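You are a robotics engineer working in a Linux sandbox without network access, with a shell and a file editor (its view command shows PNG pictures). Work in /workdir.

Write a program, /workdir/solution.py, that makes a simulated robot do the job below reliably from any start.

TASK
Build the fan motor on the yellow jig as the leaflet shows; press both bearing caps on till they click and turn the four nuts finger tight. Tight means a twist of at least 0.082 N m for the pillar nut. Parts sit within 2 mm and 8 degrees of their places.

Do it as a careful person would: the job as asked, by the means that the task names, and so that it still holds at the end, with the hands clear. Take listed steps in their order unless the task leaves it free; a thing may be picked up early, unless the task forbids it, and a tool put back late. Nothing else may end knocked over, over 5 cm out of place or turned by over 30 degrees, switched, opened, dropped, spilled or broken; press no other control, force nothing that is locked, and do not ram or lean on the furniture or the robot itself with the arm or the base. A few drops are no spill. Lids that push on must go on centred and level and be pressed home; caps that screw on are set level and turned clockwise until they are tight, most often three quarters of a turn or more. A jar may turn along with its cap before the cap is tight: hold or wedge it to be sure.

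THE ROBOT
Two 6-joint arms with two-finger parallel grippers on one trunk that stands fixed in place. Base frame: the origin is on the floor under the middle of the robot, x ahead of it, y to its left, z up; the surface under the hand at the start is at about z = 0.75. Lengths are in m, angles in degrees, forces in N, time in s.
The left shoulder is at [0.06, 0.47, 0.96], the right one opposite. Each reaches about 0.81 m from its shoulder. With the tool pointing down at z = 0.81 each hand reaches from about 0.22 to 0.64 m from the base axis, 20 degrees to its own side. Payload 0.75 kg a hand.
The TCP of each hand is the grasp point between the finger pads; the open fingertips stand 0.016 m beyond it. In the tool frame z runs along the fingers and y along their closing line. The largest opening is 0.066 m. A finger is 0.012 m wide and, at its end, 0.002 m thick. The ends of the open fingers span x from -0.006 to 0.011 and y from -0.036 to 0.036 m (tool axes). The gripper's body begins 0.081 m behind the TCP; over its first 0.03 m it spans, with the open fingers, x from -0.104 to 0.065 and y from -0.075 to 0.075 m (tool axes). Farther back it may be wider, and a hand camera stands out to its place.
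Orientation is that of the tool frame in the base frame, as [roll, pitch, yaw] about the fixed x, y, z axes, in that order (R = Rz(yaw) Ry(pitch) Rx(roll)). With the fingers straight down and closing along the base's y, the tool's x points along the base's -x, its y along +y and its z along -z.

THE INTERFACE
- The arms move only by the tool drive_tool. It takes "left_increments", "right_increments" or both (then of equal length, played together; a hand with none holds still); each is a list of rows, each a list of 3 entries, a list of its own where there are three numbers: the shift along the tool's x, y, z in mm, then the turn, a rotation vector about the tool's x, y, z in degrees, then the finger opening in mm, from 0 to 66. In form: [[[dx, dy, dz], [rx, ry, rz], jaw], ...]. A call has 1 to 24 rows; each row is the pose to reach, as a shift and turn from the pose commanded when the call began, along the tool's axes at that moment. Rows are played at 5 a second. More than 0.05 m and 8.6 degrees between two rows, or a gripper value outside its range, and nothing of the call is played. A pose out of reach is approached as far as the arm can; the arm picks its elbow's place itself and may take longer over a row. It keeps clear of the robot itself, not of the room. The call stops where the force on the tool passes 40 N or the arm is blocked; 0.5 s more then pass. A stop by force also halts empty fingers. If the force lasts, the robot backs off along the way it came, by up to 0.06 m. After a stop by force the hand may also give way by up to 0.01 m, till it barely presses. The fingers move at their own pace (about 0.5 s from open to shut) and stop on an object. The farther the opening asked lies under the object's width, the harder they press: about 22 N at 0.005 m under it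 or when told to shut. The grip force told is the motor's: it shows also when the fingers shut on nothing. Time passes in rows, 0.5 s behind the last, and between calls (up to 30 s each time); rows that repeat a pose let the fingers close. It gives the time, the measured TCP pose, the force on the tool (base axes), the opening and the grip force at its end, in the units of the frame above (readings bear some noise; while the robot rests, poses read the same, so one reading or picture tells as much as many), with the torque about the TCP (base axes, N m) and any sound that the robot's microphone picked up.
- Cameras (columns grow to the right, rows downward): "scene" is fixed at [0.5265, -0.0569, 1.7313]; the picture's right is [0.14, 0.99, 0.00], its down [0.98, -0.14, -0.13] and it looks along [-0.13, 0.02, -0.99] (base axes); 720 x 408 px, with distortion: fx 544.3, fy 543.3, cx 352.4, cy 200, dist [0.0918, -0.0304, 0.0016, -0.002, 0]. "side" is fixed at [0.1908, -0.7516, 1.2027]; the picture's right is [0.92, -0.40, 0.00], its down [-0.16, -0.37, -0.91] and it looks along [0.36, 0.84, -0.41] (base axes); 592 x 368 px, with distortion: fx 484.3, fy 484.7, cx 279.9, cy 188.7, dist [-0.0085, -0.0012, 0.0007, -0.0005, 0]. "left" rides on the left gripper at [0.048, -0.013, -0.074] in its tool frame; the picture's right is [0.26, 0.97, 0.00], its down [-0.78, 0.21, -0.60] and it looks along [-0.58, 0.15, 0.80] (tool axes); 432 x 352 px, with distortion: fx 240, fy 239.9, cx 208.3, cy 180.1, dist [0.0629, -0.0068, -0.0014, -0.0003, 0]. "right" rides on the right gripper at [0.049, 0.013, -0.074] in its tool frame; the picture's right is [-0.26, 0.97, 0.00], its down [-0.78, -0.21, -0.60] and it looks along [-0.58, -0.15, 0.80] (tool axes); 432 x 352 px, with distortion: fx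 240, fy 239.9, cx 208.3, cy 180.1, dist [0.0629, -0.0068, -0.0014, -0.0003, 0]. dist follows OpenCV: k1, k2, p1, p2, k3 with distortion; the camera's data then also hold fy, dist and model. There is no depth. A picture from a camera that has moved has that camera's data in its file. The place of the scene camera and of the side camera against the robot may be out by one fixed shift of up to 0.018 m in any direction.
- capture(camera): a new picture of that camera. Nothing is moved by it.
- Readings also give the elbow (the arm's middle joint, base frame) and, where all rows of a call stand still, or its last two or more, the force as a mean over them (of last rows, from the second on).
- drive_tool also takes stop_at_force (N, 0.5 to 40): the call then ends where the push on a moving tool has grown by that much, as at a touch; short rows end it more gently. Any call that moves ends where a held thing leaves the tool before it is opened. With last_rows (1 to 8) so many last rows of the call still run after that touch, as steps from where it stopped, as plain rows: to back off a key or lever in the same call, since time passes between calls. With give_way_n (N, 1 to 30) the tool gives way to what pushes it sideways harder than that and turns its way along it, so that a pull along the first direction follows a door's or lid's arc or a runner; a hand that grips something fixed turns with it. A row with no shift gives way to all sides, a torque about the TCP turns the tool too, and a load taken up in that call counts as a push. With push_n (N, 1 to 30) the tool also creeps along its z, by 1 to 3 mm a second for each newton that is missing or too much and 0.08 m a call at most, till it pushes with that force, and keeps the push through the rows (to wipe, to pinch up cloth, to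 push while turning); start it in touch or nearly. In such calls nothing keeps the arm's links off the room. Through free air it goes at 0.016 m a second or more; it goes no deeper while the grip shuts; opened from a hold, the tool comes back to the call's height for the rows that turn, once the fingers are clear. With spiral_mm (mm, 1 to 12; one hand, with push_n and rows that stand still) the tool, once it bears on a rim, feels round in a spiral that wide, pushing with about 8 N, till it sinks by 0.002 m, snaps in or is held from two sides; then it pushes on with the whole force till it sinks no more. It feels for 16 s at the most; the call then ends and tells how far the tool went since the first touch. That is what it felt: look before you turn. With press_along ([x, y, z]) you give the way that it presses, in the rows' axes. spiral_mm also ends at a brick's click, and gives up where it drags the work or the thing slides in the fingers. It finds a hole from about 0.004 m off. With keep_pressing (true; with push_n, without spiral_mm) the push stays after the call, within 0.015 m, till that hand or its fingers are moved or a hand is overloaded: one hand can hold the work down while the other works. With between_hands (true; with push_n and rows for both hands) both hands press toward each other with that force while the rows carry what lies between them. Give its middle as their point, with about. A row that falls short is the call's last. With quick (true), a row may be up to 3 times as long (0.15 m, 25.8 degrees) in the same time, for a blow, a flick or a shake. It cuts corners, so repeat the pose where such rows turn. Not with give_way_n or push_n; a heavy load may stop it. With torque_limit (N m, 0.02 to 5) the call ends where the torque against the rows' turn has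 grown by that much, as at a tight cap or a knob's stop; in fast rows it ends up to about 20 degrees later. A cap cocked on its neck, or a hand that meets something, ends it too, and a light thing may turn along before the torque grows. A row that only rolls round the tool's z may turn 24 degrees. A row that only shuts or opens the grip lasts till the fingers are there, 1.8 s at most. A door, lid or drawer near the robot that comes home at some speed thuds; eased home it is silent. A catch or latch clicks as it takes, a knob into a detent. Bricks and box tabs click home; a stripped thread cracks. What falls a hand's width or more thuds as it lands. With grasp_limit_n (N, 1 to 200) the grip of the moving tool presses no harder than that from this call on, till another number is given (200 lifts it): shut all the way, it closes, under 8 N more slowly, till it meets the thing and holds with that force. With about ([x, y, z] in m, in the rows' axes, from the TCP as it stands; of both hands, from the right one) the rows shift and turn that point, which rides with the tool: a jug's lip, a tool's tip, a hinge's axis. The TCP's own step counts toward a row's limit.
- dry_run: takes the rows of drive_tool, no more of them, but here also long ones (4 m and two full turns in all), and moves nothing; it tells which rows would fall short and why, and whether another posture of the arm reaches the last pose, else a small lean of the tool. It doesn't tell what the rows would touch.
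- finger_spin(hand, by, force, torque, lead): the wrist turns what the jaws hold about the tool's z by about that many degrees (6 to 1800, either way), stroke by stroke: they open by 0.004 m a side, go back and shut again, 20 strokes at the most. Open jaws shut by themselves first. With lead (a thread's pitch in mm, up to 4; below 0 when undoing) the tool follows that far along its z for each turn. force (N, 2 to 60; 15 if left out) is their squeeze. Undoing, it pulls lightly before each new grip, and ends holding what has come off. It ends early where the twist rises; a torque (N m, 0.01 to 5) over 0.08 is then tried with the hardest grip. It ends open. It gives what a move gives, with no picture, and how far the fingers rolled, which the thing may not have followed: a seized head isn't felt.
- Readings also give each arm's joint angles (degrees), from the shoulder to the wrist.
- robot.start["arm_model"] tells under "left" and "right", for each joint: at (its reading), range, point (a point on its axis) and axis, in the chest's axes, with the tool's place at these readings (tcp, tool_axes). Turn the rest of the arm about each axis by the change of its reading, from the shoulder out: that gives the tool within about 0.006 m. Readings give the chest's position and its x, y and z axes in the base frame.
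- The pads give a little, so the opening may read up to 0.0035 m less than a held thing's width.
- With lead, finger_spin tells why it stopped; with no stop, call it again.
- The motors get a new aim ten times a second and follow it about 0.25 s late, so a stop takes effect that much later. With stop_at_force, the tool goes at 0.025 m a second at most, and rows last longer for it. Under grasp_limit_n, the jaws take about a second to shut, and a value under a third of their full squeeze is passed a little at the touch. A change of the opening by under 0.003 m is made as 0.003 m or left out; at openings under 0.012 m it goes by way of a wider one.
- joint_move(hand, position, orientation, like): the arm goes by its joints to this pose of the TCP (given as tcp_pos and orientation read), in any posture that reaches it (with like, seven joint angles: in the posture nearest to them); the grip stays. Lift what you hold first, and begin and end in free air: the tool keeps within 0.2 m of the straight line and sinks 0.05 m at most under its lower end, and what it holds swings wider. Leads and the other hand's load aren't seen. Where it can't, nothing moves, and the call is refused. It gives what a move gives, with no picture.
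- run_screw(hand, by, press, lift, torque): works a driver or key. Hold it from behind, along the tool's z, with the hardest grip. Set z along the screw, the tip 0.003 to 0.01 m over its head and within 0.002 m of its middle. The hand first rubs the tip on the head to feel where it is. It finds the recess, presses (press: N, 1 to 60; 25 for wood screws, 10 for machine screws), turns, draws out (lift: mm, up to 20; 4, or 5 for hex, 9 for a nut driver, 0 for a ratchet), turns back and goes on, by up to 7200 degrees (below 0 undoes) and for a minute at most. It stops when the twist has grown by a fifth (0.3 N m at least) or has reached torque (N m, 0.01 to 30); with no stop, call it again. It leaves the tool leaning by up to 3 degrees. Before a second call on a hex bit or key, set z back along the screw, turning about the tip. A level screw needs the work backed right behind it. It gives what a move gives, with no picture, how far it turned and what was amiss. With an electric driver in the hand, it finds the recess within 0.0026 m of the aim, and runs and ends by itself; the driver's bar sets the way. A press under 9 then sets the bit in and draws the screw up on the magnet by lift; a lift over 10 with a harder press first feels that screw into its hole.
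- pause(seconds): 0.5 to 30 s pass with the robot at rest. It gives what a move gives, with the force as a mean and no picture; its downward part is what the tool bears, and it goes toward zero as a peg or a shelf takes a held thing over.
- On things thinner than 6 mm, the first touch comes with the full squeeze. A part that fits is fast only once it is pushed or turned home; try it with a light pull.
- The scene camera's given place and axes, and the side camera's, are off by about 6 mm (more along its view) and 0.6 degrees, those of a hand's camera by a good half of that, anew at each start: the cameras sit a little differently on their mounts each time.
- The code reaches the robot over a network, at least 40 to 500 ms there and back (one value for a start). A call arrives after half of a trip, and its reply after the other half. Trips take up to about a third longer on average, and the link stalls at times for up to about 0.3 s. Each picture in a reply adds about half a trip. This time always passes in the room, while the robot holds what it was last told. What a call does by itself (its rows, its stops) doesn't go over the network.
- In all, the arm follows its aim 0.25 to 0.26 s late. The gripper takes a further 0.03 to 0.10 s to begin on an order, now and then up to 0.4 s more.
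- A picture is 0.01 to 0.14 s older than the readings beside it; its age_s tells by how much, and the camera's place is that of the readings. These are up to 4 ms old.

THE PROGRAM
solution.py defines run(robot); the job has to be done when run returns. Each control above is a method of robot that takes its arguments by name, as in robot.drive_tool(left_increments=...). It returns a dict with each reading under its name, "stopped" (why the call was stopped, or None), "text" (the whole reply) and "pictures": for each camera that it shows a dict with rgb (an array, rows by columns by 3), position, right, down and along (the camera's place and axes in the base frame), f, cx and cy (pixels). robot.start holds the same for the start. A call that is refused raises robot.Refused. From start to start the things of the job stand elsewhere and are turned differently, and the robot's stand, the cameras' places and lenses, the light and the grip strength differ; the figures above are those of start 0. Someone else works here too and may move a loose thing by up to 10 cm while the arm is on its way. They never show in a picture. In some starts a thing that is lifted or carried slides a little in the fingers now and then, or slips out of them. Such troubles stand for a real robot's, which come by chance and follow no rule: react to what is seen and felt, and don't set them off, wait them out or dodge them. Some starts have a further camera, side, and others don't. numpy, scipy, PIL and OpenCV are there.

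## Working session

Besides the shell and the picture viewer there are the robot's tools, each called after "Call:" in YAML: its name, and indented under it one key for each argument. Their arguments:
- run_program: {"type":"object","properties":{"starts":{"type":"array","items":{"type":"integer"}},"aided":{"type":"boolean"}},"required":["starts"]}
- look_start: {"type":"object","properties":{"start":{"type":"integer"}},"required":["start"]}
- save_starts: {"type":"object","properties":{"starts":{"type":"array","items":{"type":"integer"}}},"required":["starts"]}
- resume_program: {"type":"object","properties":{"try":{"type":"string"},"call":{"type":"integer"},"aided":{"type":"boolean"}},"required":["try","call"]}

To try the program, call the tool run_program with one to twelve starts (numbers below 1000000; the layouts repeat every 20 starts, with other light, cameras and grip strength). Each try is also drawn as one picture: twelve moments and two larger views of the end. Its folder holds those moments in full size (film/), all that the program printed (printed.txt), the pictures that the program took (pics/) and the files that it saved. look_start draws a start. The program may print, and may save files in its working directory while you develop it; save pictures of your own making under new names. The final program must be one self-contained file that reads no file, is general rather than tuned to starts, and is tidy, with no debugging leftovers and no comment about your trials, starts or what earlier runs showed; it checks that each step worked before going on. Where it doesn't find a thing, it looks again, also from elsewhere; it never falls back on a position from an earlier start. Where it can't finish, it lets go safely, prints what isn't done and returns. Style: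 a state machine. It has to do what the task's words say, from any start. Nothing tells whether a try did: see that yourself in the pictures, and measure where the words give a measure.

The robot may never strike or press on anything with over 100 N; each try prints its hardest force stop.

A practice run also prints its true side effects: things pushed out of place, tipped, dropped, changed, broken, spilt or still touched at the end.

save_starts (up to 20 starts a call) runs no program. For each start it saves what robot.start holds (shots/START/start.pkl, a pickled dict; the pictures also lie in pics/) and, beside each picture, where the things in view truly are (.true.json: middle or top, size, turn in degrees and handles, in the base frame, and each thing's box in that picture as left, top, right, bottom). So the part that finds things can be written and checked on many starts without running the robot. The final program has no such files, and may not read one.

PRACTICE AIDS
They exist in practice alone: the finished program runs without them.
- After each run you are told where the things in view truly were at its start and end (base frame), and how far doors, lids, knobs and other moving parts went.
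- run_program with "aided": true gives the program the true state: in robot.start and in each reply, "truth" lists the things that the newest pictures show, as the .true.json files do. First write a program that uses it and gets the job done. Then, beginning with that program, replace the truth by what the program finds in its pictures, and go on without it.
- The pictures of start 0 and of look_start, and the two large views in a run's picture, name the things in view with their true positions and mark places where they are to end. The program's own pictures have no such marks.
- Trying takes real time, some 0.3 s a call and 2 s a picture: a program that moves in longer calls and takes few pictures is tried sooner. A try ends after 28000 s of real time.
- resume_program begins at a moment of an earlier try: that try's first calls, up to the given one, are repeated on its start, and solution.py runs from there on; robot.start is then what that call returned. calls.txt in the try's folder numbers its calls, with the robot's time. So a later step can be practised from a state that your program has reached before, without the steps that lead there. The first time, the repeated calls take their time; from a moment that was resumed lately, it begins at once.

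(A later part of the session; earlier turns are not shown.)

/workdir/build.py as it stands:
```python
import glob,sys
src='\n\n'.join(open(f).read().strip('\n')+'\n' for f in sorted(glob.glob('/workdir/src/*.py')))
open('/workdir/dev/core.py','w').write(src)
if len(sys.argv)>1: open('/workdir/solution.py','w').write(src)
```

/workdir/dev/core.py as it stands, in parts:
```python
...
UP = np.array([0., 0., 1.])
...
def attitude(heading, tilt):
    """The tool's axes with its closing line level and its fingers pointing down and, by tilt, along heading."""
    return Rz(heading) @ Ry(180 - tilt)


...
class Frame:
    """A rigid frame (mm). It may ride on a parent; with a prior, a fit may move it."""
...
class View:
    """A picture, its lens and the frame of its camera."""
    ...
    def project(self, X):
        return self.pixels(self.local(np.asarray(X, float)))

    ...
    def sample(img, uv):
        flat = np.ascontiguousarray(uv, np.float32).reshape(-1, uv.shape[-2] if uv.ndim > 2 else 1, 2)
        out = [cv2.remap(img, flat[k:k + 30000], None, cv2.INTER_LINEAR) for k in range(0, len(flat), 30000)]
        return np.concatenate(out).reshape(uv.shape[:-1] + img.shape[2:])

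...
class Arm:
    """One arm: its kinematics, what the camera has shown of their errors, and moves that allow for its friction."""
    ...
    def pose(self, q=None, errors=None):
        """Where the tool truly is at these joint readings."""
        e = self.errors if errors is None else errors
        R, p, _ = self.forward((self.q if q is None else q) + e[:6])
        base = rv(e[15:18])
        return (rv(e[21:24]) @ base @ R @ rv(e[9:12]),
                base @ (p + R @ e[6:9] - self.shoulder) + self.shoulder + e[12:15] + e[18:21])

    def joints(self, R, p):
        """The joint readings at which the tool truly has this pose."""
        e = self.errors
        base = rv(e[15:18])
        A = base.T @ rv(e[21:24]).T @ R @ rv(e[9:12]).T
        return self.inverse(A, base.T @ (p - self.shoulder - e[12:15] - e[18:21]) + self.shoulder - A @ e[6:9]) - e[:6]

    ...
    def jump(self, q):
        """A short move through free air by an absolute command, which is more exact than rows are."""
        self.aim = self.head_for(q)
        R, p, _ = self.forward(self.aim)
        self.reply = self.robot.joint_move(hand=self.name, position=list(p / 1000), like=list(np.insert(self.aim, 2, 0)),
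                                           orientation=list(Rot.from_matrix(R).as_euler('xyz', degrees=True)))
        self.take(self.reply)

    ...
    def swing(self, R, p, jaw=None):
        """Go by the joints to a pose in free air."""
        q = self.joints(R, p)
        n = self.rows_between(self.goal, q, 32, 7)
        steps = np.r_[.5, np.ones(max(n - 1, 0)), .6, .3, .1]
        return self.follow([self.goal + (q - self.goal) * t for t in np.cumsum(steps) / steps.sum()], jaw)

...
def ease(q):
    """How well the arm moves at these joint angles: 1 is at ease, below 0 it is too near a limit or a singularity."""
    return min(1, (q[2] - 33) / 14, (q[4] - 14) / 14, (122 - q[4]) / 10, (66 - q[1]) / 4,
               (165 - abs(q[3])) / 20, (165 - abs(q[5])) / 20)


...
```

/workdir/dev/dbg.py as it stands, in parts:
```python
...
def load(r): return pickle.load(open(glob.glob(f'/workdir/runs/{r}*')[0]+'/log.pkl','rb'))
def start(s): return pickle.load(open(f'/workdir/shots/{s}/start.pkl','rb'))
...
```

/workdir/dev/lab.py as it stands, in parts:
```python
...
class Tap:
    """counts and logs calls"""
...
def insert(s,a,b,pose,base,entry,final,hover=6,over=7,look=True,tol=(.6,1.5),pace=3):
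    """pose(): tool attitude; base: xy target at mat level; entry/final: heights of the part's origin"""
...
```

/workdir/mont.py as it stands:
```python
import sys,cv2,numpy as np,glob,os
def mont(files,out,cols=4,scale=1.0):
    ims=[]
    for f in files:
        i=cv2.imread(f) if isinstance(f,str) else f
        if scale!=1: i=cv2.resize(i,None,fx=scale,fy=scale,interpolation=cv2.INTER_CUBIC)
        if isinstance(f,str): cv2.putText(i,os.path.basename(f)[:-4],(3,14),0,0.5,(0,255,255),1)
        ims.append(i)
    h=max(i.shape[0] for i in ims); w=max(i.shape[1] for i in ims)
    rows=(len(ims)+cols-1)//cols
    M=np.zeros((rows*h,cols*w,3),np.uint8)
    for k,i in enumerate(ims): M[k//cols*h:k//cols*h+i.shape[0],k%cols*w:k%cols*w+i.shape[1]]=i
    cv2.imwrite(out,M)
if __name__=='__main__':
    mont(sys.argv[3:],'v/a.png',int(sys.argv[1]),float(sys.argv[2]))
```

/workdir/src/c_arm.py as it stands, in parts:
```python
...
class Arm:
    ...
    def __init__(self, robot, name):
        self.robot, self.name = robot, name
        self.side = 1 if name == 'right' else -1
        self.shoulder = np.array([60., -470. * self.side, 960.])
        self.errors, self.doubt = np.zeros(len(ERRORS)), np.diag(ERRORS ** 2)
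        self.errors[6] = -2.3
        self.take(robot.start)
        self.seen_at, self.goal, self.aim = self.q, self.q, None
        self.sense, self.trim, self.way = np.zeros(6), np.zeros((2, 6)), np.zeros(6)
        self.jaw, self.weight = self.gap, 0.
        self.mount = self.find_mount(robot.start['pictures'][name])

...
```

```bash
cd /workdir; cat > dev/s1.py <<'E'
import sys; sys.path.insert(0,'/workdir'); sys.path.insert(0,'/workdir/dev')
from lab import *
from mont import mont
ims=[]
G=np.stack(np.meshgrid(np.arange(800,150,-3.),np.arange(600,-600,-3.),indexing='ij'),-1)
for s in range(20):
    st=pickle.load(open(f'shots/{s}/start.pkl','rb')); p=st['pictures']['scene']
    u,_,v=np.linalg.svd(np.c_[p['right'],p['down'],p['along']]); V=View(p,Frame(u@v,np.array(p['position'])*1000))
    def col(X): return np.median(V.sample(V.img,V.project(np.array(X,float))),0)
    out=[]
    for X in ([[500,y,758] for y in range(-150,-120,5)],[[520+dx,-60+dy,782] for dx in(-40,40) for dy in (-40,0,40)],[[380,y,750] for y in range(-300,0,15)]):
        c=col(X); out+=[c.sum().round(),np.log(c[0]/c[1]).round(2),np.log(c[2]/c[1]).round(2)]
    print(s,np.array(out))
    o=V.sample(V.img,V.project(np.dstack([G,np.full(G.shape[:2],758.)])))
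    b=np.log((o[...,2]+5)/(o[...,0]+5)); ims.append(cv2.applyColorMap(np.clip(128-b*80,0,255).astype(np.uint8),cv2.COLORMAP_TURBO))
mont(ims,'v/a.png',4)
E
python dev/s1.py
```

```text
0 [257.    -0.18   0.19 404.     0.22  -0.52 428.     0.17  -0.2 ]
1 [301.     0.04  -0.04 262.     0.36  -0.88 327.     0.25  -0.37]
2 [306.    -0.1    0.1  269.     0.18  -0.53 361.     0.25  -0.35]
3 [248.    -0.16   0.18 216.     0.2   -0.57 333.     0.22  -0.32]
4 [240.    -0.11   0.1  308.     0.35  -0.82 321.     0.24  -0.33]
5 [237.    -0.04   0.04 156.     0.35  -1.06 258.     0.23  -0.37]
6 [286.    -0.09   0.1  223.     0.24  -0.69 314.     0.23  -0.35]
7 [317.    -0.04   0.   256.     0.3   -0.85 298.     0.18  -0.33]
8 [233.    -0.04   0.04 366.     0.33  -0.91 395.     0.28  -0.44]
9 [283.    -0.15   0.22 264.     0.35  -0.87 332.     0.25  -0.31]
10 [227.    -0.12   0.15 295.     0.33  -0.89 364.     0.21  -0.39]
11 [295.    -0.05   0.05 188.     0.27  -0.83 285.     0.16  -0.27]
12 [293.     0.06  -0.04 266.     0.35  -0.94 318.     0.29  -0.41]
13 [245.    -0.18   0.16 207.     0.23  -0.6  293.     0.21  -0.33]
14 [464.     0.     0.01 294.     0.31  -0.72 376.     0.21  -0.32]
15 [263.    -0.14   0.19 329.     0.34  -0.78 376.     0.23  -0.33]
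16 [262.    -0.02  -0.04 203.     0.31  -0.85 282.     0.21  -0.36]
17 [258.    -0.17   0.17 318.     0.3   -0.86 310.     0.2   -0.33]
18 [310.     0.25  -0.4  322.     0.32  -0.79 386.     0.23  -0.41]
19 [312.     0.02  -0.01 336.     0.31  -0.79 342.     0.23  -0.32]
```

View /workdir/v/a.png

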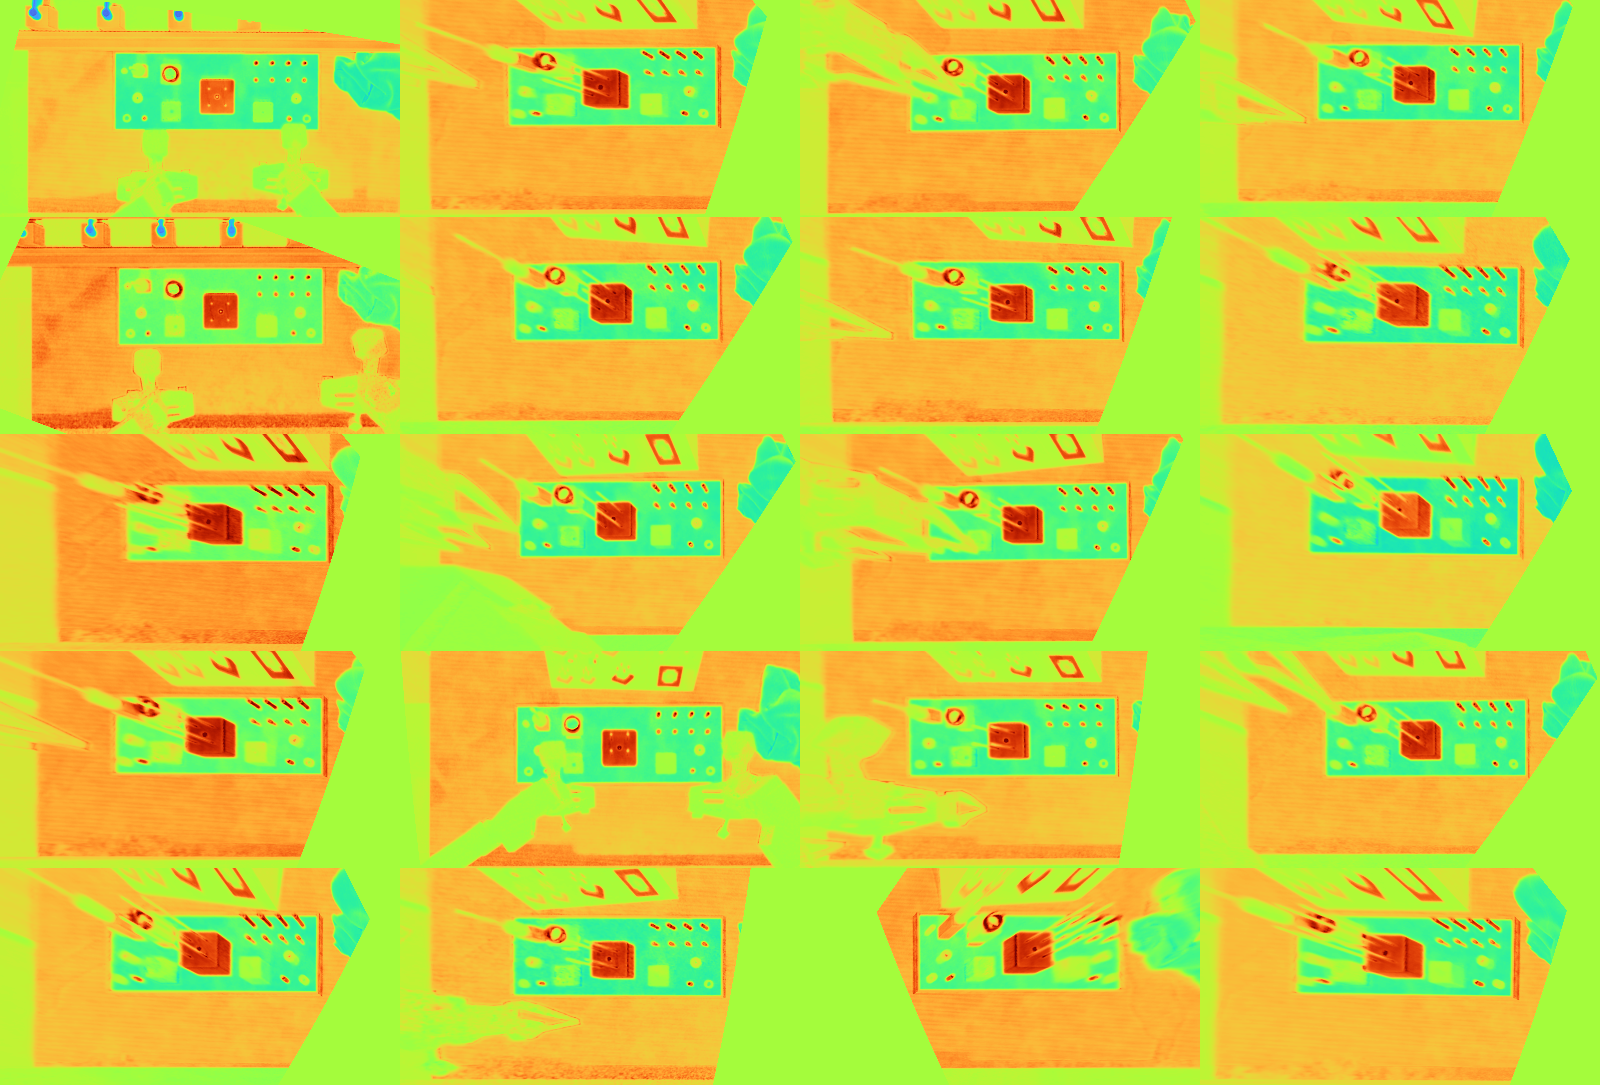

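```bash
cd /workdir; cat > solution.py <<'E'
import sys; sys.path.insert(0,'/workdir/dev')
from lab import *
def run(robot):
    t=Tap(robot); A=[Arm(t,'left'),Arm(t,'right')]; out=[]
    for a in A: a.jump(a.joints(a.pose()[0],a.pose()[1]+8*UP))
    for h in (12,45):
        for a in A:
            T=np.array([535,-57-154*a.side,758.]); R=attitude(h*a.side,-10)
            ray=R@a.mount.R@[0,-.21,1]; eye=T-ray*(246/-ray[2]); p=eye-R@a.mount.p
            a.swing(R,p); print(a.name,p,a.q,ease(a.q))
        for a in A: out.append((a.name,t.capture(camera=a.name)['pictures'][a.name],a.q,a.gap))
    out.append(('scene',t.capture(camera='scene')['pictures']['scene']))
    pickle.dump(({k:v for k,v in robot.start.items()},out),open('survey.pkl','wb'))
E
```

```text
(no output)
```

Call:
run_program:
  starts: [21,24,25,27,31,33,34,38]

```text
start 21: the program ran to its end; ended at 12 s after 11 calls; force stops 0; side effects: none; picture: runs/039_start21/film.png
truly, at the start (base frame, m): rear end bell middle [0.475, 0.075, 0.768], turned -90.0 degrees; front end bell middle [0.475, -0.195, 0.769], turned -90.0 degrees; stator middle [0.585, 0.075, 0.778], turned -90.0 degrees; armature middle [0.595, 0.165, 0.825], turned -90.0 degrees; nylon spacer middle [0.595, 0.215, 0.764], turned -90.0 degrees; shaft bush middle [0.455, 0.155, 0.763], turned -90.0 degrees; felt ring middle [0.455, 0.208, 0.762], turned -90.0 degrees; shaft bush middle [0.455, -0.275, 0.763], turned -90.0 degrees; felt ring middle [0.455, -0.328, 0.762], turned -90.0 degrees; fibre washer middle [0.57, -0.175, 0.769], turned -90.0 degrees; fibre washer middle [0.57, -0.223, 0.769], turned -90.0 degrees; fibre washer middle [0.57, -0.271, 0.769], turned -90.0 degrees; fibre washer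 middle [0.57, -0.319, 0.769], turned -90.0 degrees; bearing cap middle [0.515, 0.175, 0.764], turned -90.0 degrees; bearing cap middle [0.515, -0.295, 0.764], turned -90.0 degrees; pillar nut middle [0.62, -0.175, 0.769], turned -90.0 degrees
truly, at the end (base frame, m): rear end bell middle [0.475, 0.075, 0.768], turned -90.0 degrees; front end bell middle [0.475, -0.195, 0.769], turned -90.0 degrees; stator middle [0.585, 0.075, 0.778], turned -90.0 degrees; armature middle [0.595, 0.165, 0.825], turned -90.0 degrees; nylon spacer middle [0.595, 0.215, 0.764], turned -90.0 degrees; shaft bush middle [0.455, 0.155, 0.763], turned -90.0 degrees; felt ring middle [0.455, 0.208, 0.762], turned -90.0 degrees; shaft bush middle [0.455, -0.275, 0.763], turned -90.0 degrees; felt ring middle [0.455, -0.328, 0.762], turned -90.0 degrees; fibre washer middle [0.57, -0.175, 0.769], turned -90.0 degrees; fibre washer middle [0.57, -0.223, 0.769], turned -90.0 degrees; fibre washer middle [0.57, -0.271, 0.769], turned -90.0 degrees; fibre washer middle [0.57, -0.319, 0.769], turned -90.0 degrees; bearing cap middle [0.515, 0.175, 0.764], turned -90.0 degrees; bearing cap middle [0.515, -0.295, 0.764], turned -90.0 degrees; pillar nut middle [0.62, -0.175, 0.769], turned -90.0 degrees
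left [506.47  92.22 923.45] [ 38.72  62.2   15.43   4.8  111.73  28.16] -1.2551975042587125
right [ 511.05 -199.45  927.55] [29.88 45.9  44.38  3.02 99.65 18.25] 0.8126258661418865
left [508.47 108.53 923.45] [ 39.28  62.23  15.21  -1.12 112.77  -6.28] -1.2706248979156907
right [ 508.62 -214.36  927.55] [ 30.6   43.08  50.05  -2.55  96.82 -14.29] 1

start 24: the program ran to its end; ended at 13 s after 11 calls; force stops 0; side effects: none; picture: runs/039_start24/film.png
truly, at the start (base frame, m): rear end bell middle [0.475, 0.075, 0.768], turned -90.0 degrees; front end bell middle [0.475, -0.195, 0.769], turned -90.0 degrees; stator middle [0.585, 0.075, 0.778], turned -90.0 degrees; armature middle [0.595, 0.165, 0.825], turned -90.0 degrees; nylon spacer middle [0.595, 0.215, 0.764], turned -90.0 degrees; shaft bush middle [0.455, 0.155, 0.763], turned -90.0 degrees; felt ring middle [0.455, 0.208, 0.762], turned -90.0 degrees; shaft bush middle [0.455, -0.275, 0.763], turned -90.0 degrees; felt ring middle [0.455, -0.328, 0.762], turned -90.0 degrees; fibre washer middle [0.57, -0.175, 0.769], turned -90.0 degrees; fibre washer middle [0.57, -0.223, 0.769], turned -90.0 degrees; fibre washer middle [0.57, -0.271, 0.769], turned -90.0 degrees; fibre washer middle [0.57, -0.319, 0.769], turned -90.0 degrees; bearing cap middle [0.515, 0.175, 0.764], turned -90.0 degrees; bearing cap middle [0.515, -0.295, 0.764], turned -90.0 degrees; pillar nut middle [0.62, -0.175, 0.769], turned -90.0 degrees
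truly, at the end (base frame, m): rear end bell middle [0.475, 0.075, 0.768], turned -90.0 degrees; front end bell middle [0.475, -0.195, 0.769], turned -90.0 degrees; stator middle [0.585, 0.075, 0.778], turned -90.0 degrees; armature middle [0.595, 0.165, 0.825], turned -90.0 degrees; nylon spacer middle [0.595, 0.215, 0.764], turned -90.0 degrees; shaft bush middle [0.455, 0.155, 0.763], turned -90.0 degrees; felt ring middle [0.455, 0.208, 0.762], turned -90.0 degrees; shaft bush middle [0.455, -0.275, 0.763], turned -90.0 degrees; felt ring middle [0.455, -0.328, 0.762], turned -90.0 degrees; fibre washer middle [0.57, -0.175, 0.769], turned -90.0 degrees; fibre washer middle [0.57, -0.223, 0.769], turned -90.0 degrees; fibre washer middle [0.57, -0.271, 0.769], turned -90.0 degrees; fibre washer middle [0.57, -0.319, 0.769], turned -90.0 degrees; bearing cap middle [0.515, 0.175, 0.764], turned -90.0 degrees; bearing cap middle [0.515, -0.295, 0.764], turned -90.0 degrees; pillar nut middle [0.62, -0.175, 0.769], turned -90.0 degrees
left [511.17  88.94 923.63] [ 38.93  61.23  17.65   4.61 110.42  28.03] -1.0967041891105722
right [ 510.52 -203.41  922.05] [29.51 45.18 47.14  2.99 97.51 17.62] 1
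left [510.62 103.22 923.63] [ 39.48  61.74  15.5   -1.08 112.65  -5.97] -1.2497896209987067
right [ 510.33 -217.97  922.05] [ 30.3   42.87  51.14  -2.57  95.82 -14.67] 1

start 25: the program ran to its end; ended at 15 s after 11 calls; force stops 0; side effects: none; picture: runs/039_start25/film.png
truly, at the start (base frame, m): rear end bell middle [0.475, 0.075, 0.768], turned -90.0 degrees; front end bell middle [0.475, -0.195, 0.769], turned -90.0 degrees; stator middle [0.585, 0.075, 0.778], turned -90.0 degrees; armature middle [0.595, 0.165, 0.825], turned -90.0 degrees; nylon spacer middle [0.595, 0.215, 0.764], turned -90.0 degrees; shaft bush middle [0.455, 0.155, 0.763], turned -90.0 degrees; felt ring middle [0.455, 0.208, 0.762], turned -90.0 degrees; shaft bush middle [0.455, -0.275, 0.763], turned -90.0 degrees; felt ring middle [0.455, -0.328, 0.762], turned -90.0 degrees; fibre washer middle [0.57, -0.175, 0.769], turned -90.0 degrees; fibre washer middle [0.57, -0.223, 0.769], turned -90.0 degrees; fibre washer middle [0.57, -0.271, 0.769], turned -90.0 degrees; fibre washer middle [0.57, -0.319, 0.769], turned -90.0 degrees; bearing cap middle [0.515, 0.175, 0.764], turned -90.0 degrees; bearing cap middle [0.515, -0.295, 0.764], turned -90.0 degrees; pillar nut middle [0.62, -0.175, 0.769], turned -90.0 degrees
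truly, at the end (base frame, m): rear end bell middle [0.475, 0.075, 0.768], turned -90.0 degrees; front end bell middle [0.475, -0.195, 0.769], turned -90.0 degrees; stator middle [0.585, 0.075, 0.778], turned -90.0 degrees; armature middle [0.595, 0.165, 0.825], turned -90.0 degrees; nylon spacer middle [0.595, 0.215, 0.764], turned -90.0 degrees; shaft bush middle [0.455, 0.155, 0.763], turned -90.0 degrees; felt ring middle [0.455, 0.208, 0.762], turned -90.0 degrees; shaft bush middle [0.455, -0.275, 0.763], turned -90.0 degrees; felt ring middle [0.455, -0.328, 0.762], turned -90.0 degrees; fibre washer middle [0.57, -0.175, 0.769], turned -90.0 degrees; fibre washer middle [0.57, -0.223, 0.769], turned -90.0 degrees; fibre washer middle [0.57, -0.271, 0.769], turned -90.0 degrees; fibre washer middle [0.57, -0.319, 0.769], turned -90.0 degrees; bearing cap middle [0.515, 0.175, 0.764], turned -90.0 degrees; bearing cap middle [0.515, -0.295, 0.764], turned -90.0 degrees; pillar nut middle [0.62, -0.175, 0.769], turned -90.0 degrees
left [504.23  90.8  921.7 ] [ 38.98  61.76  15.03   4.86 111.1   28.62] -1.2832329254445882
right [ 513.87 -199.09  925.69] [ 29.77  47.27  42.43   3.02 100.32  18.21] 0.6736845451751015
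left [505.82 108.56 921.7 ] [ 39.34  60.76  17.21  -1.08 111.44  -5.89] -1.1281842572636052
right [ 510.79 -212.52  925.69] [ 30.56  43.88  48.58  -2.25  97.56 -14.46] 1

start 27: the program ran to its end; ended at 14 s after 11 calls; force stops 0; side effects: none; picture: runs/039_start27/film.png
truly, at the start (base frame, m): rear end bell middle [0.475, 0.075, 0.768], turned -90.0 degrees; front end bell middle [0.475, -0.195, 0.769], turned -90.0 degrees; stator middle [0.585, 0.075, 0.778], turned -90.0 degrees; armature middle [0.595, 0.165, 0.825], turned -90.0 degrees; nylon spacer middle [0.595, 0.215, 0.764], turned -90.0 degrees; shaft bush middle [0.455, 0.155, 0.763], turned -90.0 degrees; felt ring middle [0.455, 0.208, 0.762], turned -90.0 degrees; shaft bush middle [0.455, -0.275, 0.763], turned -90.0 degrees; felt ring middle [0.455, -0.328, 0.762], turned -90.0 degrees; fibre washer middle [0.57, -0.175, 0.769], turned -90.0 degrees; fibre washer middle [0.57, -0.223, 0.769], turned -90.0 degrees; fibre washer middle [0.57, -0.271, 0.769], turned -90.0 degrees; fibre washer middle [0.57, -0.319, 0.769], turned -90.0 degrees; bearing cap middle [0.515, 0.175, 0.764], turned -90.0 degrees; bearing cap middle [0.515, -0.295, 0.764], turned -90.0 degrees; pillar nut middle [0.62, -0.175, 0.769], turned -90.0 degrees
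truly, at the end (base frame, m): rear end bell middle [0.475, 0.075, 0.768], turned -90.0 degrees; front end bell middle [0.475, -0.195, 0.769], turned -90.0 degrees; stator middle [0.585, 0.075, 0.778], turned -90.0 degrees; armature middle [0.595, 0.165, 0.825], turned -90.0 degrees; nylon spacer middle [0.595, 0.215, 0.764], turned -90.0 degrees; shaft bush middle [0.455, 0.155, 0.763], turned -90.0 degrees; felt ring middle [0.455, 0.208, 0.762], turned -90.0 degrees; shaft bush middle [0.455, -0.275, 0.763], turned -90.0 degrees; felt ring middle [0.455, -0.328, 0.762], turned -90.0 degrees; fibre washer middle [0.57, -0.175, 0.769], turned -90.0 degrees; fibre washer middle [0.57, -0.223, 0.769], turned -90.0 degrees; fibre washer middle [0.57, -0.271, 0.769], turned -90.0 degrees; fibre washer middle [0.57, -0.319, 0.769], turned -90.0 degrees; bearing cap middle [0.515, 0.175, 0.764], turned -90.0 degrees; bearing cap middle [0.515, -0.295, 0.764], turned -90.0 degrees; pillar nut middle [0.62, -0.175, 0.769], turned -90.0 degrees
left [511.25  86.87 920.93] [ 38.84  62.17  15.1    4.8  110.73  28.13] -1.2782709861453192
right [ 508.51 -200.67  922.24] [29.78 44.82 47.68  3.2  97.39 18.21] 1
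left [509.57 101.44 920.93] [ 39.67  61.76  13.48  -0.89 113.59  -5.46] -1.3946087908515137
right [ 507.16 -216.76  922.24] [ 30.42  42.41  52.04  -2.45  95.55 -14.8 ] 1

start 31: the program ran to its end; ended at 13 s after 11 calls; force stops 0; side effects: none; picture: runs/039_start31/film.png
truly, at the start (base frame, m): rear end bell middle [0.475, 0.075, 0.768], turned -90.0 degrees; front end bell middle [0.475, -0.195, 0.769], turned -90.0 degrees; stator middle [0.585, 0.075, 0.778], turned -90.0 degrees; armature middle [0.595, 0.165, 0.825], turned -90.0 degrees; nylon spacer middle [0.595, 0.215, 0.764], turned -90.0 degrees; shaft bush middle [0.455, 0.155, 0.763], turned -90.0 degrees; felt ring middle [0.455, 0.208, 0.762], turned -90.0 degrees; shaft bush middle [0.455, -0.275, 0.763], turned -90.0 degrees; felt ring middle [0.455, -0.328, 0.762], turned -90.0 degrees; fibre washer middle [0.57, -0.175, 0.769], turned -90.0 degrees; fibre washer middle [0.57, -0.223, 0.769], turned -90.0 degrees; fibre washer middle [0.57, -0.271, 0.769], turned -90.0 degrees; fibre washer middle [0.57, -0.319, 0.769], turned -90.0 degrees; bearing cap middle [0.515, 0.175, 0.764], turned -90.0 degrees; bearing cap middle [0.515, -0.295, 0.764], turned -90.0 degrees; pillar nut middle [0.62, -0.175, 0.769], turned -90.0 degrees
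truly, at the end (base frame, m): rear end bell middle [0.475, 0.075, 0.768], turned -90.0 degrees; front end bell middle [0.475, -0.195, 0.769], turned -90.0 degrees; stator middle [0.585, 0.075, 0.778], turned -90.0 degrees; armature middle [0.595, 0.165, 0.825], turned -90.0 degrees; nylon spacer middle [0.595, 0.215, 0.764], turned -90.0 degrees; shaft bush middle [0.455, 0.155, 0.763], turned -90.0 degrees; felt ring middle [0.455, 0.208, 0.762], turned -90.0 degrees; shaft bush middle [0.455, -0.275, 0.763], turned -90.0 degrees; felt ring middle [0.455, -0.328, 0.762], turned -90.0 degrees; fibre washer middle [0.57, -0.175, 0.769], turned -90.0 degrees; fibre washer middle [0.57, -0.223, 0.769], turned -90.0 degrees; fibre washer middle [0.57, -0.271, 0.769], turned -90.0 degrees; fibre washer middle [0.57, -0.319, 0.769], turned -90.0 degrees; bearing cap middle [0.515, 0.175, 0.764], turned -90.0 degrees; bearing cap middle [0.515, -0.295, 0.764], turned -90.0 degrees; pillar nut middle [0.62, -0.175, 0.769], turned -90.0 degrees
left [506.64  90.45 923.52] [ 38.93  62.4   15.29   4.78 111.69  28.3 ] -1.2647913972427354
right [ 507.92 -203.2   923.1 ] [29.69 44.55 48.15  2.99 97.55 17.94] 1
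left [507.65 106.95 923.52] [ 39.46  60.51  18.44  -1.12 111.04  -5.78] -1.0403141778105562
right [ 508.04 -219.21  923.1 ] [ 30.16  42.32  52.06  -2.49  95.57 -14.88] 1

start 33: the program crashed; ended at 2 s after 3 calls; force stops 0; side effects: none; picture: runs/039_start33/film.png
truly, at the start (base frame, m): rear end bell middle [0.475, 0.075, 0.768], turned -90.0 degrees; front end bell middle [0.475, -0.195, 0.769], turned -90.0 degrees; stator middle [0.585, 0.075, 0.778], turned -90.0 degrees; armature middle [0.595, 0.165, 0.825], turned -90.0 degrees; nylon spacer middle [0.595, 0.215, 0.764], turned -90.0 degrees; shaft bush middle [0.455, 0.155, 0.763], turned -90.0 degrees; felt ring middle [0.455, 0.208, 0.762], turned -90.0 degrees; shaft bush middle [0.455, -0.275, 0.763], turned -90.0 degrees; felt ring middle [0.455, -0.328, 0.762], turned -90.0 degrees; fibre washer middle [0.57, -0.175, 0.769], turned -90.0 degrees; fibre washer middle [0.57, -0.223, 0.769], turned -90.0 degrees; fibre washer middle [0.57, -0.271, 0.769], turned -90.0 degrees; fibre washer middle [0.57, -0.319, 0.769], turned -90.0 degrees; bearing cap middle [0.515, 0.175, 0.764], turned -90.0 degrees; bearing cap middle [0.515, -0.295, 0.764], turned -90.0 degrees; pillar nut middle [0.62, -0.175, 0.769], turned -90.0 degrees
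truly, at the end (base frame, m): rear end bell middle [0.475, 0.075, 0.768], turned -90.0 degrees; front end bell middle [0.475, -0.195, 0.769], turned -90.0 degrees; stator middle [0.585, 0.075, 0.778], turned -90.0 degrees; armature middle [0.595, 0.165, 0.825], turned -90.0 degrees; nylon spacer middle [0.595, 0.215, 0.764], turned -90.0 degrees; shaft bush middle [0.455, 0.155, 0.763], turned -90.0 degrees; felt ring middle [0.455, 0.208, 0.762], turned -90.0 degrees; shaft bush middle [0.455, -0.275, 0.763], turned -90.0 degrees; felt ring middle [0.455, -0.328, 0.762], turned -90.0 degrees; fibre washer middle [0.57, -0.175, 0.769], turned -90.0 degrees; fibre washer middle [0.57, -0.223, 0.769], turned -90.0 degrees; fibre washer middle [0.57, -0.271, 0.769], turned -90.0 degrees; fibre washer middle [0.57, -0.319, 0.769], turned -90.0 degrees; bearing cap middle [0.515, 0.175, 0.764], turned -90.0 degrees; bearing cap middle [0.515, -0.295, 0.764], turned -90.0 degrees; pillar nut middle [0.62, -0.175, 0.769], turned -90.0 degrees
Traceback (most recent call last):
  File "solution.py", line 10, in run
    a.swing(R,p); print(a.name,p,a.q,ease(a.q))
    ~~~~~~~^^^^^
  File "/workdir/dev/core.py", line 671, in swing
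    return self.follow([self.goal + (q - self.goal) * t for t in np.cumsum(steps) / steps.sum()], jaw)
           ~~~~~~~~~~~^^^^^^^^^^^^^^^^^^^^^^^^^^^^^^^^^^^^^^^^^^^^^^^^^^^^^^^^^^^^^^^^^^^^^^^^^^^^^^^^
  File "/workdir/dev/core.py", line 649, in follow
    return self.drive(rows, openings, **options)
           ~~~~~~~~~~^^^^^^^^^^^^^^^^^^^^^^^^^^^
  File "/workdir/dev/core.py", line 634, in drive
    self.reply = self.robot.drive_tool(**{self.name + '_increments': rows}, **options)
                 ~~~~~~~~~~~~~~~~~~~~~^^^^^^^^^^^^^^^^^^^^^^^^^^^^^^^^^^^^^^^^^^^^^^^^
  File "/workdir/dev/lab.py", line 14, in g
    o=f(**kw); s.n+=1
Refused: 66.10000000000001 is not a number from 0 to 66

start 34: the program ran to its end; ended at 14 s after 11 calls; force stops 0; side effects: none; picture: runs/039_start34/film.png
truly, at the start (base frame, m): rear end bell middle [0.475, 0.075, 0.768], turned -90.0 degrees; front end bell middle [0.475, -0.195, 0.769], turned -90.0 degrees; stator middle [0.585, 0.075, 0.778], turned -90.0 degrees; armature middle [0.595, 0.165, 0.825], turned -90.0 degrees; nylon spacer middle [0.595, 0.215, 0.764], turned -90.0 degrees; shaft bush middle [0.455, 0.155, 0.763], turned -90.0 degrees; felt ring middle [0.455, 0.208, 0.762], turned -90.0 degrees; shaft bush middle [0.455, -0.275, 0.763], turned -90.0 degrees; felt ring middle [0.455, -0.328, 0.762], turned -90.0 degrees; fibre washer middle [0.57, -0.175, 0.769], turned -90.0 degrees; fibre washer middle [0.57, -0.223, 0.769], turned -90.0 degrees; fibre washer middle [0.57, -0.271, 0.769], turned -90.0 degrees; fibre washer middle [0.57, -0.319, 0.769], turned -90.0 degrees; bearing cap middle [0.515, 0.175, 0.764], turned -90.0 degrees; bearing cap middle [0.515, -0.295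, 0.764], turned -90.0 degrees; pillar nut middle [0.62, -0.175, 0.769], turned -90.0 degrees
truly, at the end (base frame, m): rear end bell middle [0.475, 0.075, 0.768], turned -90.0 degrees; front end bell middle [0.475, -0.195, 0.769], turned -90.0 degrees; stator middle [0.585, 0.075, 0.778], turned -90.0 degrees; armature middle [0.595, 0.165, 0.825], turned -90.0 degrees; nylon spacer middle [0.595, 0.215, 0.764], turned -90.0 degrees; shaft bush middle [0.455, 0.155, 0.763], turned -90.0 degrees; felt ring middle [0.455, 0.208, 0.762], turned -90.0 degrees; shaft bush middle [0.455, -0.275, 0.763], turned -90.0 degrees; felt ring middle [0.455, -0.328, 0.762], turned -90.0 degrees; fibre washer middle [0.57, -0.175, 0.769], turned -90.0 degrees; fibre washer middle [0.57, -0.223, 0.769], turned -90.0 degrees; fibre washer middle [0.57, -0.271, 0.769], turned -90.0 degrees; fibre washer middle [0.57, -0.319, 0.769], turned -90.0 degrees; bearing cap middle [0.515, 0.175, 0.764], turned -90.0 degrees; bearing cap middle [0.515, -0.295, 0.764], turned -90.0 degrees; pillar nut middle [0.62, -0.175, 0.769], turned -90.0 degrees
left [508.86  89.18 925.32] [ 38.79  61.22  17.62   4.82 110.4   28.05] -1.0985937857012875
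right [ 510.31 -201.93  916.61] [29.7  45.07 48.33  2.87 96.4  18.02] 1
left [508.82 104.67 925.32] [ 39.53  61.1   13.78  -1.11 113.67  -5.98] -1.3728204141836737
right [ 509.35 -216.83  916.61] [ 30.32  43.06  51.87  -2.67  94.86 -14.84] 1

start 38: the program ran to its end; ended at 12 s after 11 calls; force stops 0; side effects: none; picture: runs/039_start38/film.png
truly, at the start (base frame, m): rear end bell middle [0.475, 0.075, 0.768], turned -90.0 degrees; front end bell middle [0.475, -0.195, 0.769], turned -90.0 degrees; stator middle [0.585, 0.075, 0.778], turned -90.0 degrees; armature middle [0.595, 0.165, 0.825], turned -90.0 degrees; nylon spacer middle [0.595, 0.215, 0.764], turned -90.0 degrees; shaft bush middle [0.455, 0.155, 0.763], turned -90.0 degrees; felt ring middle [0.455, 0.208, 0.762], turned -90.0 degrees; shaft bush middle [0.455, -0.275, 0.763], turned -90.0 degrees; felt ring middle [0.455, -0.328, 0.762], turned -90.0 degrees; fibre washer middle [0.57, -0.175, 0.769], turned -90.0 degrees; fibre washer middle [0.57, -0.223, 0.769], turned -90.0 degrees; fibre washer middle [0.57, -0.271, 0.769], turned -90.0 degrees; fibre washer middle [0.57, -0.319, 0.769], turned -90.0 degrees; bearing cap middle [0.515, 0.175, 0.764], turned -90.0 degrees; bearing cap middle [0.515, -0.295, 0.764], turned -90.0 degrees; pillar nut middle [0.62, -0.175, 0.769], turned -90.0 degrees
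truly, at the end (base frame, m): rear end bell middle [0.475, 0.075, 0.768], turned -90.0 degrees; front end bell middle [0.475, -0.195, 0.769], turned -90.0 degrees; stator middle [0.585, 0.075, 0.778], turned -90.0 degrees; armature middle [0.595, 0.165, 0.825], turned -90.0 degrees; nylon spacer middle [0.595, 0.215, 0.764], turned -90.0 degrees; shaft bush middle [0.455, 0.155, 0.763], turned -90.0 degrees; felt ring middle [0.455, 0.208, 0.762], turned -90.0 degrees; shaft bush middle [0.455, -0.275, 0.763], turned -90.0 degrees; felt ring middle [0.455, -0.328, 0.762], turned -90.0 degrees; fibre washer middle [0.57, -0.175, 0.769], turned -90.0 degrees; fibre washer middle [0.57, -0.223, 0.769], turned -90.0 degrees; fibre washer middle [0.57, -0.271, 0.769], turned -90.0 degrees; fibre washer middle [0.57, -0.319, 0.769], turned -90.0 degrees; bearing cap middle [0.515, 0.175, 0.764], turned -90.0 degrees; bearing cap middle [0.515, -0.295, 0.764], turned -90.0 degrees; pillar nut middle [0.62, -0.175, 0.769], turned -90.0 degrees
left [507.33  88.26 924.01] [ 39.    64.03  13.29   4.79 112.64  28.5 ] -1.4079138049302513
right [ 506.9  -204.39  923.37] [29.72 44.04 48.93  2.98 96.94 17.8 ] 1
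left [507.03 104.74 924.01] [ 39.61  61.56  13.28  -1.1  114.11  -5.54] -1.4082334670361338
right [ 507.83 -220.76  923.37] [ 30.08  41.88  52.93  -2.76  95.1  -14.97] 1
```

```bash
cd /workdir; cat > dev/s2.py <<'E'
import sys; sys.path.insert(0,'/workdir'); sys.path.insert(0,'/workdir/dev')
from lab import *
from mont import mont
ims=[]
for f in sorted(glob.glob('runs/039_*/survey.pkl'))[:3]:
    st,out=pickle.load(open(f,'rb'))
    ims+=[np.ascontiguousarray(o[1]['rgb'][::-1,::-1,::-1]) for o in out[:4]]
mont(ims,'v/a.png',4)
E
python dev/s2.py
```

```text
(no output)
```

View /workdir/v/a.png

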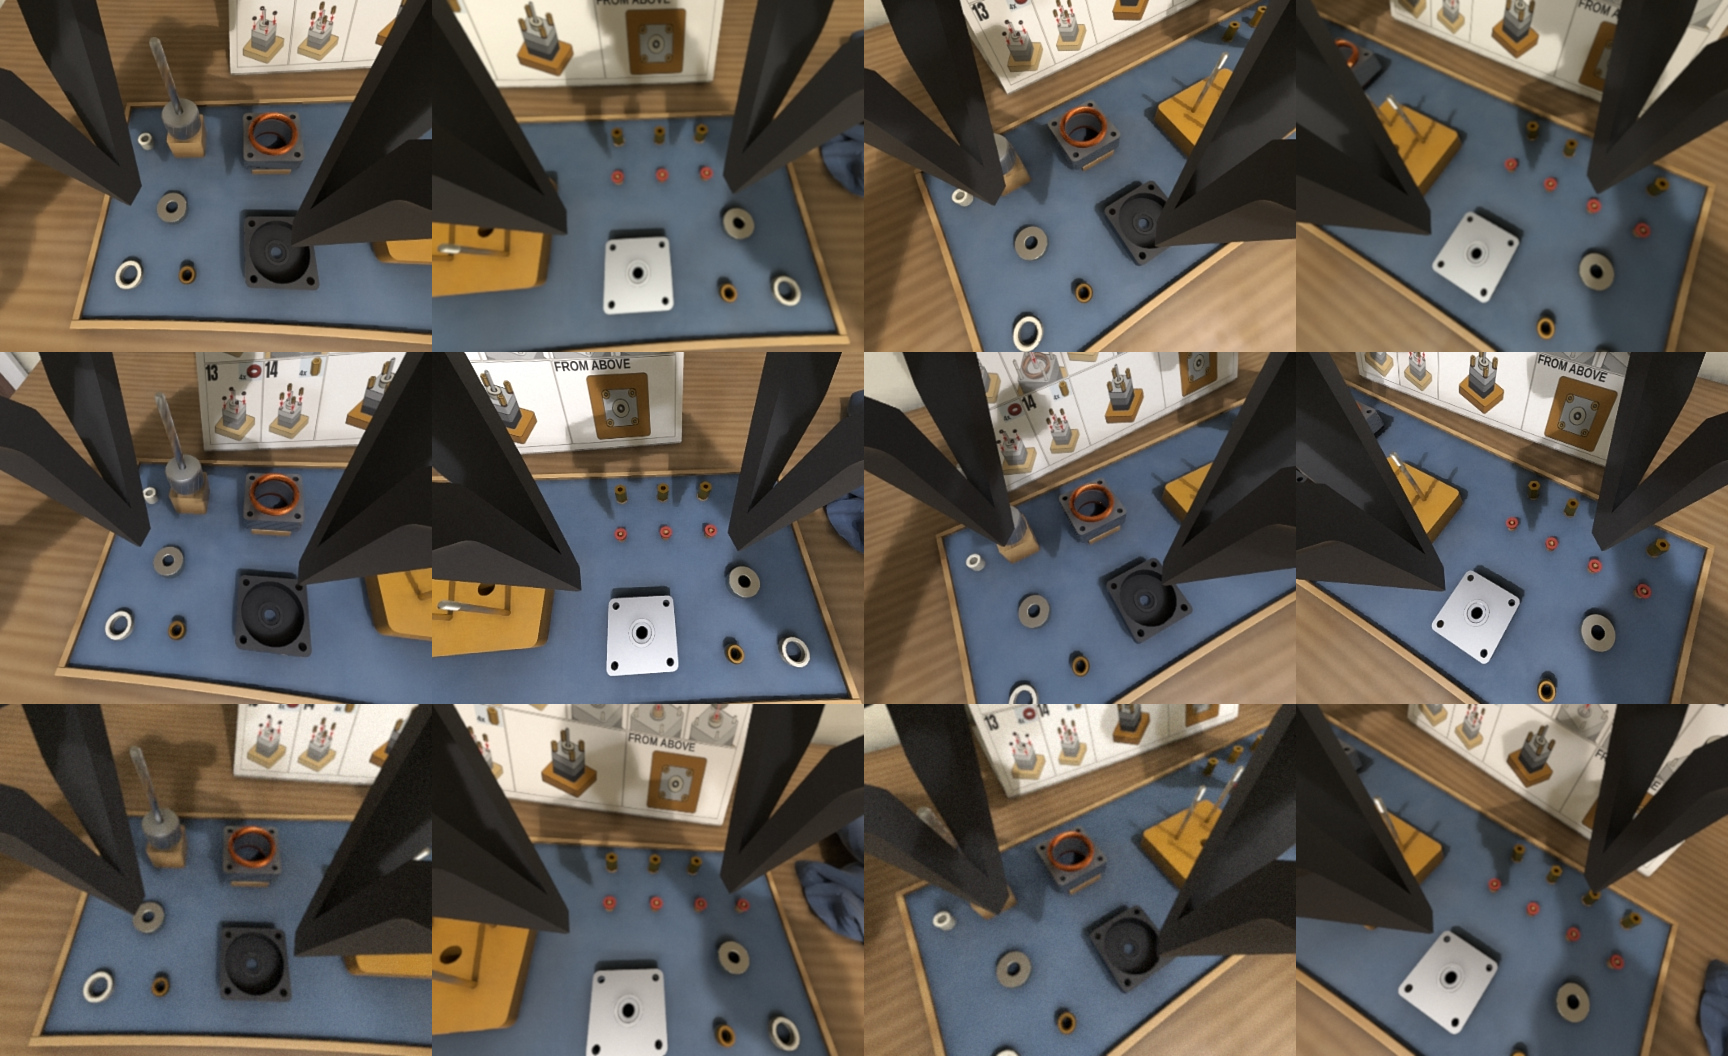

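```bash
cd /workdir; sed -i 's/self.jaw, self.weight = self.gap, 0./self.jaw, self.weight = OPEN, 0./' src/c_arm.py; python build.py; cat > solution.py <<'E'
import sys; sys.path.insert(0,'/workdir/dev')
from lab import *
def run(robot):
    t=Tap(robot); A=[Arm(t,'left'),Arm(t,'right')]; out=[]
    for a in A: a.jump(a.joints(a.pose()[0],a.pose()[1]+8*UP))
    for h,far,tilt in ((15,140,25),(50,180,12)):
        for a in A:
            T=np.array([535,-57-far*a.side,758.]); R=attitude(h*a.side,tilt)
            ray=R@a.mount.R@[0,-.3,1]; eye=T-ray*(235/-ray[2]); p=eye-R@a.mount.p
            a.swing(R,p); print(a.name,p.round(),round(ease(a.q),1))
        for a in A: out.append((a.name,t.capture(camera=a.name)['pictures'][a.name],a.q,a.gap))
    out.append(('scene',t.capture(camera='scene')['pictures']['scene']))
    pickle.dump(({k:v for k,v in robot.start.items()},out),open('survey.pkl','wb'))
E
```

```text
(no output)
```

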